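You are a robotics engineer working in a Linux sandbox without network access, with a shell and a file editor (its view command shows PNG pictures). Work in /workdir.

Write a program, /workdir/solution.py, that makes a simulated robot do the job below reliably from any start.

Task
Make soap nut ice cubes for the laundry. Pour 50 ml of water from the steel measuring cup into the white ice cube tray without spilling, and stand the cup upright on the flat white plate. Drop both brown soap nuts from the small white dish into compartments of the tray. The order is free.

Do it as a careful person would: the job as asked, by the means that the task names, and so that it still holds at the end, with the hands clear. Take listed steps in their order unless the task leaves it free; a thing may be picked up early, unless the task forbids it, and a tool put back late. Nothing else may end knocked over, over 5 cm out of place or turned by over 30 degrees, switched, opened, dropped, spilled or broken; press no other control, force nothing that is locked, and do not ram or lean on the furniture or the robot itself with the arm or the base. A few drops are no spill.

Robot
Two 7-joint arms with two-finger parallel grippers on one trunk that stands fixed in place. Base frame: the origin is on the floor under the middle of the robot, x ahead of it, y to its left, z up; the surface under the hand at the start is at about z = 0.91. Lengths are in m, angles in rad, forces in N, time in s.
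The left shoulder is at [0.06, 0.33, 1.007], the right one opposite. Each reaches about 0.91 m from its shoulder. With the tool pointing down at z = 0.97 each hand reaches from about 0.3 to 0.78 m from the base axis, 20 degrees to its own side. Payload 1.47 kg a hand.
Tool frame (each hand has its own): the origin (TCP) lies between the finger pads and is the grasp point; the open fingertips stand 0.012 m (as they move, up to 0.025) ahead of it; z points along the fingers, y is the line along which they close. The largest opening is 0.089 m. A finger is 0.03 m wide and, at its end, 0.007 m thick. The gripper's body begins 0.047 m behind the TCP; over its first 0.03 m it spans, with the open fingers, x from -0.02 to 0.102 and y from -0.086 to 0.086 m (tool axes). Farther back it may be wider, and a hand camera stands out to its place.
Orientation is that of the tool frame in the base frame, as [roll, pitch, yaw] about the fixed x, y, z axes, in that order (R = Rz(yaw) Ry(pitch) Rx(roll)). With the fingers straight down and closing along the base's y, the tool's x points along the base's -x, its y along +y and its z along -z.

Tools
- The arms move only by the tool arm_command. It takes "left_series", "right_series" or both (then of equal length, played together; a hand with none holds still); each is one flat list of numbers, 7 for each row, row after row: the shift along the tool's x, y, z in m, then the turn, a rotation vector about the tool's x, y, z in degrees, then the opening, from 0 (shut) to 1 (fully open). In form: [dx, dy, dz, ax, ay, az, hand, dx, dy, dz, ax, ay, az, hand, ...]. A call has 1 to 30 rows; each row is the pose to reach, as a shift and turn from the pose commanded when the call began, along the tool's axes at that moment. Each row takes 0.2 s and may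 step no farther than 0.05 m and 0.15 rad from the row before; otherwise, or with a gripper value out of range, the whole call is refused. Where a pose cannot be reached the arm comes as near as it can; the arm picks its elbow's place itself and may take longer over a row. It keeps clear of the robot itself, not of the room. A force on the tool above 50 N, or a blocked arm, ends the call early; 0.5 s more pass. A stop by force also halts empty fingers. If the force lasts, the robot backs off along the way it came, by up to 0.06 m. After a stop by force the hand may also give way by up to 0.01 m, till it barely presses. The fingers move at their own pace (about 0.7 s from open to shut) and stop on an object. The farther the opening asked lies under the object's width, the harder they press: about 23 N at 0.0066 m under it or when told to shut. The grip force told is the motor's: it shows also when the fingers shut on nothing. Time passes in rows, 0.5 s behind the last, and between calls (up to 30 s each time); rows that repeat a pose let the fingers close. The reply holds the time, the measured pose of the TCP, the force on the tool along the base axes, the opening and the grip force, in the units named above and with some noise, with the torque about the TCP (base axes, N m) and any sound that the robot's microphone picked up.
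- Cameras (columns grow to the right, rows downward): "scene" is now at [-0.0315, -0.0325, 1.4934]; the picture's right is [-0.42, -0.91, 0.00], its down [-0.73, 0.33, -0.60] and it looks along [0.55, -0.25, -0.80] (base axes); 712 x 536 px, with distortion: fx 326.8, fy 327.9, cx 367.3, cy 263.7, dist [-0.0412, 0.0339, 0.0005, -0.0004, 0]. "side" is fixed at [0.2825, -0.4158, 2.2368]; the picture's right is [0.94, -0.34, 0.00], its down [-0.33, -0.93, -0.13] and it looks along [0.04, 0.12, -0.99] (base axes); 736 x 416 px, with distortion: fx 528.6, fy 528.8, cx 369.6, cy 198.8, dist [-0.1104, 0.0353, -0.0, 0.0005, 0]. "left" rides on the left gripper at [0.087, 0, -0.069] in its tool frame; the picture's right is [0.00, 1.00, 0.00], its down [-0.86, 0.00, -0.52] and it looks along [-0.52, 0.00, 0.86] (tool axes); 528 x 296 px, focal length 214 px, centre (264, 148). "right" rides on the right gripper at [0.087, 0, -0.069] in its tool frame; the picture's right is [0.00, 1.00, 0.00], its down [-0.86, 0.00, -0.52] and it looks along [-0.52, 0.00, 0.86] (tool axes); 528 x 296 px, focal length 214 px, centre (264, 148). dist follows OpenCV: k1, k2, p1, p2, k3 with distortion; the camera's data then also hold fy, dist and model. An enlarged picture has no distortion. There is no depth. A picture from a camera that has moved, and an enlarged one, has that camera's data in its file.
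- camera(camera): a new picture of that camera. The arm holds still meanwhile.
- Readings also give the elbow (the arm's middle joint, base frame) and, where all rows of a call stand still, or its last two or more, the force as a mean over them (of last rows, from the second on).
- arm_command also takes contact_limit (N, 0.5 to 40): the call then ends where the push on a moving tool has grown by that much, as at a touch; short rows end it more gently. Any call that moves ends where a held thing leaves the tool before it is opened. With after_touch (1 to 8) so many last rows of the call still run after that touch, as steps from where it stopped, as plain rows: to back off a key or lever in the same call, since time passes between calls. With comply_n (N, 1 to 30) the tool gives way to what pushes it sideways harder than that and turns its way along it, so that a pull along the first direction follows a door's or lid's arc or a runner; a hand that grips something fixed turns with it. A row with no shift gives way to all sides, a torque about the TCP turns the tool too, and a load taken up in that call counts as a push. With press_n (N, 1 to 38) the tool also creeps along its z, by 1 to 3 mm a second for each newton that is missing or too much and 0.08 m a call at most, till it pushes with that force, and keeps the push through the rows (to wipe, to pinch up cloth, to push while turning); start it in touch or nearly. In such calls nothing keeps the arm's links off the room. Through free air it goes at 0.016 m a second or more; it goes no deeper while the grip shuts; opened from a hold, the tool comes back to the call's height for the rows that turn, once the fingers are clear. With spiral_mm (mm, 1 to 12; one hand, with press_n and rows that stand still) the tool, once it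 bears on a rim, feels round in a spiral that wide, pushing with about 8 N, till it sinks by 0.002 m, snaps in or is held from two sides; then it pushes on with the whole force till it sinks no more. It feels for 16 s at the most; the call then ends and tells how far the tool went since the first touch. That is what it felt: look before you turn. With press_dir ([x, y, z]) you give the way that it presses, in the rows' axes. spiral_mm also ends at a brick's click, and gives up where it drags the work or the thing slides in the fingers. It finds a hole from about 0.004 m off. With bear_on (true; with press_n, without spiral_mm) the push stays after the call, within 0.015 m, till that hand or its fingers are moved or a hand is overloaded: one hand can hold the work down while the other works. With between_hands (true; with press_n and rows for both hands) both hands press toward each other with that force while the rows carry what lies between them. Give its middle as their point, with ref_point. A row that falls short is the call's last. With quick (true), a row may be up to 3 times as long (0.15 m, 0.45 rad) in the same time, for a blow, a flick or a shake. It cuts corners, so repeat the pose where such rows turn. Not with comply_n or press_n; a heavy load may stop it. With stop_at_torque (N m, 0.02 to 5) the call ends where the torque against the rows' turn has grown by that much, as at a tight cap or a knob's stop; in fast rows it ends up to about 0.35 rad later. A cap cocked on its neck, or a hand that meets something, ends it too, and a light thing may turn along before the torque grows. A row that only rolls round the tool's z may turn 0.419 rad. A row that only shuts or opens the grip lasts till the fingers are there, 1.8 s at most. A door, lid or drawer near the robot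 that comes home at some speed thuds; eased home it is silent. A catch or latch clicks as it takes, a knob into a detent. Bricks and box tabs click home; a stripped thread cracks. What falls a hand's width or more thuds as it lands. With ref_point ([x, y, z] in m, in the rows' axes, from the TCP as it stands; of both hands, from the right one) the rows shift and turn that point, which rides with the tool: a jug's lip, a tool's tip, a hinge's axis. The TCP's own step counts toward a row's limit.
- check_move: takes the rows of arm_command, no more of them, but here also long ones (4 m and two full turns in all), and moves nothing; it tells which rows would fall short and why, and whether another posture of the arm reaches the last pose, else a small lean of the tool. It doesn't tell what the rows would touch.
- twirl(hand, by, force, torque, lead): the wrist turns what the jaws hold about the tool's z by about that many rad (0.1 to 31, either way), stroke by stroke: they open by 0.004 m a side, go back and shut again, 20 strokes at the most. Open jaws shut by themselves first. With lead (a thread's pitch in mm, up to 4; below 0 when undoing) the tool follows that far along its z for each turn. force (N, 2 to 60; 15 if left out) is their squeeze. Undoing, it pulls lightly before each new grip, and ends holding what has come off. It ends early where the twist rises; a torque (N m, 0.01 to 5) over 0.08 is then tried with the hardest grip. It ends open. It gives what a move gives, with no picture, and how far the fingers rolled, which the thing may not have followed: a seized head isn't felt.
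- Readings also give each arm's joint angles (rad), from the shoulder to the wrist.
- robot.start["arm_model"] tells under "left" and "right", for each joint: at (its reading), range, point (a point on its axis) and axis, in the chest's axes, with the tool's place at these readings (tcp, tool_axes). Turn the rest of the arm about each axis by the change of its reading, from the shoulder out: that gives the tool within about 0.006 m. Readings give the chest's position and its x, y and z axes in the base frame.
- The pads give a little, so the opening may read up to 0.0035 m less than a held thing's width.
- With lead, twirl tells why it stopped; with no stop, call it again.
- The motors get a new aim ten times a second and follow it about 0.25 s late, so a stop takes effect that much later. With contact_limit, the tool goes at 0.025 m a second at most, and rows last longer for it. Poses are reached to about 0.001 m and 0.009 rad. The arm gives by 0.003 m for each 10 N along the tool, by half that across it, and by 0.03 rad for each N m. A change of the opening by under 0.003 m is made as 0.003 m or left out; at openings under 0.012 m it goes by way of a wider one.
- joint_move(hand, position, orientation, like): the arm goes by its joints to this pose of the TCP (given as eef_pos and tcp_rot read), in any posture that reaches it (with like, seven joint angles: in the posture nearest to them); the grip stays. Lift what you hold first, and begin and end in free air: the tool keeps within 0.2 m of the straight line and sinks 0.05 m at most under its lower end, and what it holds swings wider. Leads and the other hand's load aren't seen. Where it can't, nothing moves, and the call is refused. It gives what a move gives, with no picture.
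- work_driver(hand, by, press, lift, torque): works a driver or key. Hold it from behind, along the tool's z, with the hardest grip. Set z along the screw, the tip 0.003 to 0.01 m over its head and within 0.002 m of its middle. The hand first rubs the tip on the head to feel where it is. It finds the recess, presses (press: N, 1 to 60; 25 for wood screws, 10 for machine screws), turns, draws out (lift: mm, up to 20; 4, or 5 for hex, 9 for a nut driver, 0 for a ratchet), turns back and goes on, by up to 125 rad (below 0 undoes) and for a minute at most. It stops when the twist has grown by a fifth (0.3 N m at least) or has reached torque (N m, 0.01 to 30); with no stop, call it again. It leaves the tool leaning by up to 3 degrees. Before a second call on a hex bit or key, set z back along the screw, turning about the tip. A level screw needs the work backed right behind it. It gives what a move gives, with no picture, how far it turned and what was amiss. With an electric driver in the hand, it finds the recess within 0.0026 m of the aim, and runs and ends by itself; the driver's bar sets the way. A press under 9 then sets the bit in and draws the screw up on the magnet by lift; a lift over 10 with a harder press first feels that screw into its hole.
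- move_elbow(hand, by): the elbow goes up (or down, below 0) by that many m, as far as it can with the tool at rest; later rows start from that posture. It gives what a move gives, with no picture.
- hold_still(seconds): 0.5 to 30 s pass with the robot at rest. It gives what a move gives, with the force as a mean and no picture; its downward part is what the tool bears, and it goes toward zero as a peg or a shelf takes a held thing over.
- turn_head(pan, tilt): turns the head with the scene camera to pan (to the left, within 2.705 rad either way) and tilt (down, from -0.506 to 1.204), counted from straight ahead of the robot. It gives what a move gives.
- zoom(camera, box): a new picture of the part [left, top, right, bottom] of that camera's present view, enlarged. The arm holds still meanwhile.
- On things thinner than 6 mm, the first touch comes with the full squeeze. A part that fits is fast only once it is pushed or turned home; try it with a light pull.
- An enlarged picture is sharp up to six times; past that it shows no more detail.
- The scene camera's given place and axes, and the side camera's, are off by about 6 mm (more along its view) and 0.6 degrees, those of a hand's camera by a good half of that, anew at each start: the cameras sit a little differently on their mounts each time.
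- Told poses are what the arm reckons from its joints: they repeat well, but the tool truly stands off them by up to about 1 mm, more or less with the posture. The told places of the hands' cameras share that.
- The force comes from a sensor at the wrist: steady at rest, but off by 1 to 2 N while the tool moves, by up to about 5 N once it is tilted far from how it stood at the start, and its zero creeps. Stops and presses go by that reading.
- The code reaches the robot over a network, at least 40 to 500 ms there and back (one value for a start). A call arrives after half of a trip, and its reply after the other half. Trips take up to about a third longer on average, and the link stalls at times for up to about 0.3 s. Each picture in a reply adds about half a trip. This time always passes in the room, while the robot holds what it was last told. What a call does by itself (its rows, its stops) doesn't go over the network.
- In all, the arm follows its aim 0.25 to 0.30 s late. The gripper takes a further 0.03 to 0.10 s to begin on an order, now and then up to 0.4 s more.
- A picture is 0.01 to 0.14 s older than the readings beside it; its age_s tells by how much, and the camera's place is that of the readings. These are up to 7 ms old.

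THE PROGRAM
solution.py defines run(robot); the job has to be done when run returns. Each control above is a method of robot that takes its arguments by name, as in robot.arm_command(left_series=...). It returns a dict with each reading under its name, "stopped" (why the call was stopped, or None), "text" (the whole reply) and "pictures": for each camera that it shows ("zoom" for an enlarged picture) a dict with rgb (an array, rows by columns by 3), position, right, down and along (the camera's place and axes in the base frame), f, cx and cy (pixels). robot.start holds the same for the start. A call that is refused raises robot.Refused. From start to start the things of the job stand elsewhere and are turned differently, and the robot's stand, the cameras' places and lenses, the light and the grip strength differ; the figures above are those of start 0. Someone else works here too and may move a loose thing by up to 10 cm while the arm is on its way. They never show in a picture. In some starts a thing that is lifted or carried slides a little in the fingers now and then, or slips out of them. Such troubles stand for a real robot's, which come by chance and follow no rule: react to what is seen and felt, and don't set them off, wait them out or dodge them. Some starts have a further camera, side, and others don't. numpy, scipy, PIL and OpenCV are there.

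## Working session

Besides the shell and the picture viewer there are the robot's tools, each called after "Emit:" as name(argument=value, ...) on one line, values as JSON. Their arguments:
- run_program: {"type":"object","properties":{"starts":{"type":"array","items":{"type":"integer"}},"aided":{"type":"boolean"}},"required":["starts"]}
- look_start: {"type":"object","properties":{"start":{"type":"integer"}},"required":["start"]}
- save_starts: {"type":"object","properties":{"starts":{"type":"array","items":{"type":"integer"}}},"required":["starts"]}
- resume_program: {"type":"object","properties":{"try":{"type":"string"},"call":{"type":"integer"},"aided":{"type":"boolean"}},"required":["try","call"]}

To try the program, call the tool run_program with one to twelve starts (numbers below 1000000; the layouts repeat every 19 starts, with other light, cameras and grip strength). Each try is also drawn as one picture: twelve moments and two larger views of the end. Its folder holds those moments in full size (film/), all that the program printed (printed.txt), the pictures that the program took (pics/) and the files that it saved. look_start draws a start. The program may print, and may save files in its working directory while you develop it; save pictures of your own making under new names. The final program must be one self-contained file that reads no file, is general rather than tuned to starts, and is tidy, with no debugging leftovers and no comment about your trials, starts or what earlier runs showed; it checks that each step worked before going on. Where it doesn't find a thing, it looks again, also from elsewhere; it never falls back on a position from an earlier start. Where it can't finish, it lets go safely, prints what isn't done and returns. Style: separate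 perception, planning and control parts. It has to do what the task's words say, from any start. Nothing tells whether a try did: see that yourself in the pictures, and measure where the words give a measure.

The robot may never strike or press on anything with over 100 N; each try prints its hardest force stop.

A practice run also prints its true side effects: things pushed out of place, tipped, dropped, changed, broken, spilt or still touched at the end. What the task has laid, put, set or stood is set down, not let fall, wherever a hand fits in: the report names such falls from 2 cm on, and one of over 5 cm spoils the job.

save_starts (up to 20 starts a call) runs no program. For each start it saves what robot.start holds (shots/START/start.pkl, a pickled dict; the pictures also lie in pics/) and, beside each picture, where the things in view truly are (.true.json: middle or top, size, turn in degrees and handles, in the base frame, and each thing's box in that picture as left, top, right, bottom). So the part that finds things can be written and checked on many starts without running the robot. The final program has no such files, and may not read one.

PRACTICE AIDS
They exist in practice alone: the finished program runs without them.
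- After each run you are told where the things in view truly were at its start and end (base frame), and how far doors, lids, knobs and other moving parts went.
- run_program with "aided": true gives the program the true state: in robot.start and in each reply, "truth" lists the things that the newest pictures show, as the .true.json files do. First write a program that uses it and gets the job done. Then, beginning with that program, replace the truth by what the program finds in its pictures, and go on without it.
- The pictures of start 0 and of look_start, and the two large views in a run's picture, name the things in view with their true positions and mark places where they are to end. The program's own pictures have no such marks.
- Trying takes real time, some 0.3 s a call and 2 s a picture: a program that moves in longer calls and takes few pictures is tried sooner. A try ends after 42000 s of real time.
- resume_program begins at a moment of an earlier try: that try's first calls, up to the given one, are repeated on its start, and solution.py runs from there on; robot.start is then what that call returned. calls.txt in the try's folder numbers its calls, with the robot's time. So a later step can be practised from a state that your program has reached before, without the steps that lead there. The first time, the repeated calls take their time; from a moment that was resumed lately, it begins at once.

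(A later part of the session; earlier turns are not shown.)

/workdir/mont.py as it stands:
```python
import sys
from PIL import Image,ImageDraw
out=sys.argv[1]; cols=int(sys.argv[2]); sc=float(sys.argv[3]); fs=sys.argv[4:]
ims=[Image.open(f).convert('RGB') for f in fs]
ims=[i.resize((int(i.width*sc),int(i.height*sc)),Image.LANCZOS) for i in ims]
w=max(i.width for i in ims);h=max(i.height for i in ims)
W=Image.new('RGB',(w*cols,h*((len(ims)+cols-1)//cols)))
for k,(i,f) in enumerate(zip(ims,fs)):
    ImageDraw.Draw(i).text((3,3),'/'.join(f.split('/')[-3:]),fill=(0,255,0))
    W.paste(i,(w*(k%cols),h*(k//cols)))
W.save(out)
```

Emit:
run_program(starts=[142,161,180,199,218,237], aided=true)

```text
start 142: the program ran to its end; ended at 79 s after 54 calls; force stops 0; side effects: measuring cup tipped; spilled 31 ml or g; measuring cup is still touched; something was spilt; picture: runs/015_start142/film.png
truly, at the start (base frame, m): measuring cup middle [0.341, -0.263, 0.936], turned -148.0 degrees; ice cube tray middle [0.375, 0.001, 0.926], turned 99.0 degrees; side plate middle [0.605, -0.235, 0.92], turned -90.0 degrees; soap nut middle [0.523, -0.058, 0.923], turned -99.0 degrees; soap nut middle [0.568, -0.075, 0.924], turned 156.0 degrees; whipping disc middle [0.547, 0.057, 0.942], turned to -0.0 degrees (shut 0.0, open 360.0); soap nut dish middle [0.536, -0.054, 0.925], turned -89.0 degrees; blender foot middle [0.624, 0.057, 0.941], turned -90.0 degrees; kitchen scale tare button middle [0.55, -0.479, 0.929], slid to -0.0 (shut 0.0, open 0.002); glass bowl middle [0.685, 0.3, 0.97], turned -90.0 degrees
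truly, at the end (base frame, m): measuring cup middle [0.417, -0.4, 1.062], turned -3.0 degrees; ice cube tray middle [0.375, 0.001, 0.926], turned 99.0 degrees; side plate middle [0.605, -0.235, 0.92], turned -90.0 degrees; soap nut middle [0.523, -0.058, 0.923], turned -99.0 degrees; soap nut middle [0.568, -0.075, 0.924], turned 156.0 degrees; kitchen scale tare button middle [0.55, -0.479, 0.929], slid to -0.0 (shut 0.0, open 0.002); whipping disc middle [0.547, 0.057, 0.942], turned to -0.0 degrees (shut 0.0, open 360.0); kitchen scale middle [0.64, -0.43, 0.919], turned -94.0 degrees; blender foot middle [0.624, 0.057, 0.941], turned -90.0 degrees; soap nut dish middle [0.536, -0.054, 0.925], turned -89.0 degrees; glass bowl middle [0.685, 0.3, 0.97], turned -90.0 degrees; white board middle [0.685, 0.3, 0.914], turned -88.0 degrees; kettle switch middle [0.802, -0.488, 0.948], turned to 0.0 degrees (shut 0.0, open 14.0); top drawer middle [0.586, 0.395, 0.777], slid to 0.0 (shut 0.0, open 0.635); measuring jug middle [0.795, -0.21, 0.982], turned 110.0 degrees; stick blender middle [0.816, 0.056, 0.938], turned -90.0 degrees
truly, parts that move: whipping disc turns from 0 (shut) to 360 (open) degrees: -0 at the start, -0 to -0 on the way, -0 at the end; kitchen scale tare button slides from 0 (shut) to 2 (open) mm: -0 at the start, -0 to -0 on the way, -0 at the end; top drawer slides from 0 (shut) to 635 (open) mm: 0 at the start, 0 to 0 on the way, 0 at the end; jar cupboard door turns from 0 (shut) to 108 (open) degrees: 0 at the start, 0 to 0 on the way, 0 at the end; kettle switch turns from 0 (shut) to 14 (open) degrees: 0 at the start, 0 to 0 on the way, 0 at the end
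{'side': -90, 'setback': 0.012, 'low': 0, 'clear': 0.005, 'pace': 0.135}
lag 0.0048 step 0.1225
water 81.8 onset/end [39. 61.] held [83.1 82.4] -> [31.2 31.6] lip over tray 0.0288

start 161: the program ran to its end; ended at 89 s after 50 calls; force stops 0; side effects: measuring cup tipped; spilled 30 ml or g; measuring cup is still touched; something was spilt; picture: runs/015_start161/film.png
truly, at the start (base frame, m): measuring cup middle [0.342, -0.263, 0.936], turned -148.0 degrees; ice cube tray middle [0.375, 0.001, 0.926], turned 99.0 degrees; side plate middle [0.605, -0.235, 0.92], turned -90.0 degrees; soap nut middle [0.523, -0.058, 0.923], turned -99.0 degrees; soap nut middle [0.568, -0.075, 0.924], turned 156.0 degrees; whipping disc middle [0.547, 0.057, 0.942], turned to -0.0 degrees (shut 0.0, open 360.0); soap nut dish middle [0.536, -0.054, 0.925], turned -89.0 degrees; blender foot middle [0.624, 0.057, 0.941], turned -90.0 degrees; glass bowl middle [0.685, 0.3, 0.97], turned -90.0 degrees; kitchen scale tare button middle [0.55, -0.479, 0.929], slid to -0.0 (shut 0.0, open 0.002)
truly, at the end (base frame, m): measuring cup middle [0.416, -0.399, 1.061], turned 1.0 degrees; ice cube tray middle [0.375, 0.001, 0.926], turned 99.0 degrees; side plate middle [0.605, -0.235, 0.92], turned -90.0 degrees; soap nut middle [0.523, -0.058, 0.923], turned -99.0 degrees; soap nut middle [0.568, -0.075, 0.924], turned 156.0 degrees; kitchen scale tare button middle [0.55, -0.479, 0.929], slid to -0.0 (shut 0.0, open 0.002); whipping disc middle [0.547, 0.057, 0.942], turned to -0.0 degrees (shut 0.0, open 360.0); kitchen scale middle [0.64, -0.43, 0.919], turned -94.0 degrees; soap nut dish middle [0.536, -0.054, 0.925], turned -89.0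 degrees; blender foot middle [0.624, 0.057, 0.941], turned -90.0 degrees; glass bowl middle [0.685, 0.3, 0.97], turned -90.0 degrees; white board middle [0.685, 0.3, 0.914], turned -88.0 degrees; kettle switch middle [0.802, -0.488, 0.948], turned to 0.0 degrees (shut 0.0, open 14.0); top drawer middle [0.586, 0.395, 0.777], slid to 0.0 (shut 0.0, open 0.635); measuring jug middle [0.795, -0.21, 0.982], turned 110.0 degrees
truly, parts that move: whipping disc turns from 0 (shut) to 360 (open) degrees: -0 at the start, -0 to -0 on the way, -0 at the end; kitchen scale tare button slides from 0 (shut) to 2 (open) mm: -0 at the start, -0 to -0 on the way, -0 at the end; top drawer slides from 0 (shut) to 635 (open) mm: 0 at the start, 0 to 0 on the way, 0 at the end; jar cupboard door turns from 0 (shut) to 108 (open) degrees: 0 at the start, 0 to 0 on the way, 0 at the end; kettle switch turns from 0 (shut) to 14 (open) degrees: 0 at the start, 0 to 0 on the way, 0 at the end
{'side': -90, 'setback': 0.0275, 'low': 1, 'clear': 0.004, 'pace': 0.135}
lag 0.0076 step 0.12
water 84.4 onset/end [39. 59.] held [85.8 85.8] -> [28.6 29.7] lip over tray 0.0175

start 180: the program ran to its end; ended at 98 s after 52 calls; force stops 0; side effects: measuring cup tipped; spilled 26 ml or g; measuring cup is still touched; something was spilt; picture: runs/015_start180/film.png
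truly, at the start (base frame, m): measuring cup middle [0.342, -0.263, 0.936], turned -148.0 degrees; ice cube tray middle [0.375, 0.001, 0.926], turned 99.0 degrees; side plate middle [0.605, -0.235, 0.92], turned -90.0 degrees; soap nut middle [0.523, -0.058, 0.923], turned -99.0 degrees; soap nut middle [0.568, -0.075, 0.924], turned 156.0 degrees; whipping disc middle [0.547, 0.057, 0.942], turned to -0.0 degrees (shut 0.0, open 360.0); soap nut dish middle [0.536, -0.054, 0.925], turned -89.0 degrees; blender foot middle [0.624, 0.057, 0.941], turned -90.0 degrees; glass bowl middle [0.685, 0.3, 0.97], turned -90.0 degrees
truly, at the end (base frame, m): measuring cup middle [0.418, -0.401, 1.06], turned -1.0 degrees; ice cube tray middle [0.375, 0.001, 0.926], turned 99.0 degrees; side plate middle [0.605, -0.235, 0.92], turned -90.0 degrees; soap nut middle [0.523, -0.058, 0.923], turned -99.0 degrees; soap nut middle [0.568, -0.075, 0.924], turned 156.0 degrees; kitchen scale tare button middle [0.55, -0.479, 0.929], slid to -0.0 (shut 0.0, open 0.002); whipping disc middle [0.547, 0.057, 0.942], turned to -0.0 degrees (shut 0.0, open 360.0); kitchen scale middle [0.64, -0.43, 0.919], turned -94.0 degrees; blender foot middle [0.624, 0.057, 0.941], turned -90.0 degrees; soap nut dish middle [0.536, -0.054, 0.925], turned -89.0 degrees; glass bowl middle [0.685, 0.3, 0.97], turned -90.0 degrees; white board middle [0.685, 0.3, 0.914], turned -88.0 degrees; kettle switch middle [0.802, -0.488, 0.948], turned to 0.0 degrees (shut 0.0, open 14.0); top drawer middle [0.586, 0.395, 0.777], slid to 0.0 (shut 0.0, open 0.635); measuring jug middle [0.795, -0.21, 0.982], turned 110.0 degrees; stick blender middle [0.816, 0.056, 0.938], turned -90.0 degrees
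truly, parts that move: whipping disc turns from 0 (shut) to 360 (open) degrees: -0 at the start, -0 to -0 on the way, -0 at the end; kitchen scale tare button slides from 0 (shut) to 2 (open) mm: -0 at the start, -0 to -0 on the way, -0 at the end; top drawer slides from 0 (shut) to 635 (open) mm: 0 at the start, 0 to 0 on the way, 0 at the end; blender high speed button slides from 0 (shut) to 3 (open) mm: -0 at the start, -0 to -0 on the way, -0 at the end; jar cupboard door turns from 0 (shut) to 108 (open) degrees: 0 at the start, 0 to 0 on the way, 0 at the end; kettle switch turns from 0 (shut) to 14 (open) degrees: 0 at the start, 0 to 0 on the way, 0 at the end
{'side': 0, 'setback': 0.012, 'low': 0, 'clear': 0.005, 'pace': 0.135}
lag 0.0088 step 0.1245
water 79.9 onset/end [40. 62.] held [79.4 79.4] -> [22.6 22.2] lip over tray 0.0279

start 199: the program ran to its end; ended at 90 s after 52 calls; force stops 0; side effects: measuring cup tipped; spilled 40 ml or g; measuring cup is still touched; something was spilt; picture: runs/015_start199/film.png
truly, at the start (base frame, m): measuring cup middle [0.341, -0.263, 0.936], turned -148.0 degrees; ice cube tray middle [0.375, 0.001, 0.926], turned 99.0 degrees; side plate middle [0.605, -0.235, 0.92], turned -90.0 degrees; soap nut middle [0.523, -0.058, 0.923], turned -99.0 degrees; soap nut middle [0.568, -0.075, 0.924], turned 156.0 degrees; whipping disc middle [0.547, 0.057, 0.942], turned to -0.0 degrees (shut 0.0, open 360.0); soap nut dish middle [0.536, -0.054, 0.925], turned -89.0 degrees; blender foot middle [0.624, 0.057, 0.941], turned -90.0 degrees; kitchen scale tare button middle [0.55, -0.479, 0.929], slid to -0.0 (shut 0.0, open 0.002)
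truly, at the end (base frame, m): measuring cup middle [0.417, -0.4, 1.062], turned -1.0 degrees; ice cube tray middle [0.375, 0.001, 0.926], turned 99.0 degrees; side plate middle [0.605, -0.235, 0.92], turned -90.0 degrees; soap nut middle [0.523, -0.058, 0.923], turned -99.0 degrees; soap nut middle [0.568, -0.075, 0.924], turned 156.0 degrees; whipping disc middle [0.547, 0.057, 0.942], turned to -0.0 degrees (shut 0.0, open 360.0); kitchen scale tare button middle [0.55, -0.479, 0.929], slid to -0.0 (shut 0.0, open 0.002); soap nut dish middle [0.536, -0.054, 0.925], turned -89.0 degrees; kitchen scale middle [0.64, -0.43, 0.919], turned -94.0 degrees; blender foot middle [0.624, 0.057, 0.941], turned -90.0 degrees; glass bowl middle [0.685, 0.3, 0.97], turned -90.0 degrees; white board middle [0.685, 0.3, 0.914], turned -88.0 degrees; kettle switch middle [0.802, -0.488, 0.948], turned to 0.0 degrees (shut 0.0, open 14.0); stick blender middle [0.816, 0.056, 0.938], turned -90.0 degrees; measuring jug middle [0.795, -0.21, 0.982], turned 110.0 degrees; blender high speed button middle [0.835, 0.058, 0.964], slid to -0.0 (shut 0.0, open 0.003)
truly, parts that move: whipping disc turns from 0 (shut) to 360 (open) degrees: -0 at the start, -0 to -0 on the way, -0 at the end; kitchen scale tare button slides from 0 (shut) to 2 (open) mm: -0 at the start, -0 to -0 on the way, -0 at the end; blender high speed button slides from 0 (shut) to 3 (open) mm: -0 at the start, -0 to -0 on the way, -0 at the end; jar cupboard door turns from 0 (shut) to 108 (open) degrees: 0 at the start, 0 to 0 on the way, 0 at the end; kettle switch turns from 0 (shut) to 14 (open) degrees: 0 at the start, 0 to 0 on the way, 0 at the end
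{'side': 0, 'setback': 0.103, 'low': 1, 'clear': 0.004, 'pace': 0.135}
lag 0.0034 step 0.1122
water 94.2 onset/end [36. 54.] held [95.9 95.5] -> [39.1 39.5] lip over tray 0.0264

start 218: the program ran to its end; ended at 97 s after 52 calls; force stops 0; side effects: measuring cup tipped; spilled 46 ml or g; measuring cup is still touched; something was spilt; picture: runs/015_start218/film.png
truly, at the start (base frame, m): measuring cup middle [0.341, -0.263, 0.936], turned -148.0 degrees; ice cube tray middle [0.375, 0.001, 0.926], turned 99.0 degrees; side plate middle [0.605, -0.235, 0.92], turned -90.0 degrees; soap nut middle [0.523, -0.058, 0.923], turned -99.0 degrees; soap nut middle [0.568, -0.075, 0.924], turned 156.0 degrees; whipping disc middle [0.547, 0.057, 0.942], turned to -0.0 degrees (shut 0.0, open 360.0); soap nut dish middle [0.536, -0.054, 0.925], turned -89.0 degrees; kitchen scale tare button middle [0.55, -0.479, 0.929], slid to -0.0 (shut 0.0, open 0.002); blender foot middle [0.624, 0.057, 0.941], turned -90.0 degrees
truly, at the end (base frame, m): measuring cup middle [0.411, -0.4, 1.059], turned 0.0 degrees; ice cube tray middle [0.375, 0.001, 0.926], turned 99.0 degrees; side plate middle [0.605, -0.235, 0.92], turned -90.0 degrees; soap nut middle [0.523, -0.058, 0.923], turned -99.0 degrees; soap nut middle [0.568, -0.075, 0.924], turned 156.0 degrees; kitchen scale tare button middle [0.55, -0.479, 0.929], slid to -0.0 (shut 0.0, open 0.002); whipping disc middle [0.547, 0.057, 0.942], turned to -0.0 degrees (shut 0.0, open 360.0); kitchen scale middle [0.64, -0.43, 0.919], turned -94.0 degrees; soap nut dish middle [0.536, -0.054, 0.925], turned -89.0 degrees; blender foot middle [0.624, 0.057, 0.941], turned -90.0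 degrees; glass bowl middle [0.685, 0.3, 0.97], turned -90.0 degrees; white board middle [0.685, 0.3, 0.914], turned -88.0 degrees; kettle switch middle [0.802, -0.488, 0.948], turned to 0.0 degrees (shut 0.0, open 14.0); stick blender middle [0.816, 0.056, 0.938], turned -90.0 degrees; measuring jug middle [0.795, -0.21, 0.982], turned 110.0 degrees; top drawer middle [0.586, 0.395, 0.777], slid to 0.0 (shut 0.0, open 0.635)
truly, parts that move: whipping disc turns from 0 (shut) to 360 (open) degrees: -0 at the start, -0 to -0 on the way, -0 at the end; kitchen scale tare button slides from 0 (shut) to 2 (open) mm: -0 at the start, -0 to -0 on the way, -0 at the end; top drawer slides from 0 (shut) to 635 (open) mm: 0 at the start, 0 to 0 on the way, 0 at the end; blender high speed button slides from 0 (shut) to 3 (open) mm: -0 at the start, -0 to -0 on the way, -0 at the end; kettle switch turns from 0 (shut) to 14 (open) degrees: 0 at the start, 0 to 0 on the way, 0 at the end
{'side': 0, 'setback': 0.06, 'low': 0, 'clear': 0.004, 'pace': 0.135}
lag 0.0067 step 0.1167
water 88.2 onset/end [38. 57.] held [88.4 88.4] -> [30.1 29.7] lip over tray 0.0306

start 237: the program ran to its end; ended at 93 s after 48 calls; force stops 0; side effects: measuring cup tipped; spilled 35 ml or g; measuring cup is still touched; something was spilt; picture: runs/015_start237/film.png
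truly, at the start (base frame, m): measuring cup middle [0.341, -0.263, 0.936], turned -148.0 degrees; ice cube tray middle [0.375, 0.001, 0.926], turned 99.0 degrees; side plate middle [0.605, -0.235, 0.92], turned -90.0 degrees; soap nut middle [0.523, -0.058, 0.923], turned -99.0 degrees; soap nut middle [0.568, -0.075, 0.924], turned 156.0 degrees; whipping disc middle [0.547, 0.057, 0.942], turned to -0.0 degrees (shut 0.0, open 360.0); soap nut dish middle [0.536, -0.054, 0.925], turned -89.0 degrees; blender foot middle [0.624, 0.057, 0.941], turned -90.0 degrees; kitchen scale tare button middle [0.55, -0.479, 0.929], slid to -0.0 (shut 0.0, open 0.002); glass bowl middle [0.685, 0.3, 0.97], turned -90.0 degrees
truly, at the end (base frame, m): measuring cup middle [0.417, -0.4, 1.062], turned 0.0 degrees; ice cube tray middle [0.375, 0.001, 0.926], turned 99.0 degrees; side plate middle [0.605, -0.235, 0.92], turned -90.0 degrees; soap nut middle [0.523, -0.058, 0.923], turned -99.0 degrees; soap nut middle [0.568, -0.075, 0.924], turned 156.0 degrees; kitchen scale tare button middle [0.55, -0.479, 0.929], slid to -0.0 (shut 0.0, open 0.002); whipping disc middle [0.547, 0.057, 0.942], turned to -0.0 degrees (shut 0.0, open 360.0); kitchen scale middle [0.64, -0.43, 0.919], turned -94.0 degrees; blender foot middle [0.624, 0.057, 0.941], turned -90.0 degrees; soap nut dish middle [0.536, -0.054, 0.925], turned -89.0 degrees; glass bowl middle [0.685, 0.3, 0.97], turned -90.0 degrees; white board middle [0.685, 0.3, 0.914], turned -88.0 degrees; kettle switch middle [0.802, -0.488, 0.948], turned to 0.0 degrees (shut 0.0, open 14.0); top drawer middle [0.586, 0.395, 0.777], slid to 0.0 (shut 0.0, open 0.635); measuring jug middle [0.795, -0.21, 0.982], turned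 110.0 degrees
truly, parts that move: whipping disc turns from 0 (shut) to 360 (open) degrees: -0 at the start, -0 to -0 on the way, -0 at the end; kitchen scale tare button slides from 0 (shut) to 2 (open) mm: -0 at the start, -0 to -0 on the way, -0 at the end; top drawer slides from 0 (shut) to 635 (open) mm: 0 at the start, 0 to 0 on the way, 0 at the end; jar cupboard door turns from 0 (shut) to 108 (open) degrees: 0 at the start, 0 to 0 on the way, 0 at the end; kettle switch turns from 0 (shut) to 14 (open) degrees: 0 at the start, 0 to 0 on the way, 0 at the end
{'side': -90, 'setback': 0.022, 'low': 1, 'clear': 0.004, 'pace': 0.26}
lag 0.0019 step 0.2008
water 83.9 onset/end [39. 60.] held [85.4 86.1] -> [31.2 31.2] lip over tray 0.0202
```

```bash
cd /workdir
tail -16 runs/015_start142/calls.txt | tr '\n' ';'; F=""; for s in 142 161 199 218; do F="$F $(ls runs/015_start$s/pics/*zoom.png | tail -8 | head -3)"; done; python3 mont.py v/a.png 3 1 $F
```

```text
39 57.0 s arm_command;40 58.8 s arm_command;41 58.8 s zoom;42 58.9 s zoom;43 59.0 s zoom;44 59.0 s zoom;45 59.1 s zoom;46 59.2 s zoom;47 61.8 s arm_command;48 63.7 s arm_command;49 65.3 s hold_still;50 65.3 s zoom;51 65.7 s zoom;52 67.6 s arm_command;53 73.3 s arm_command;54 79.3 s arm_command;
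```

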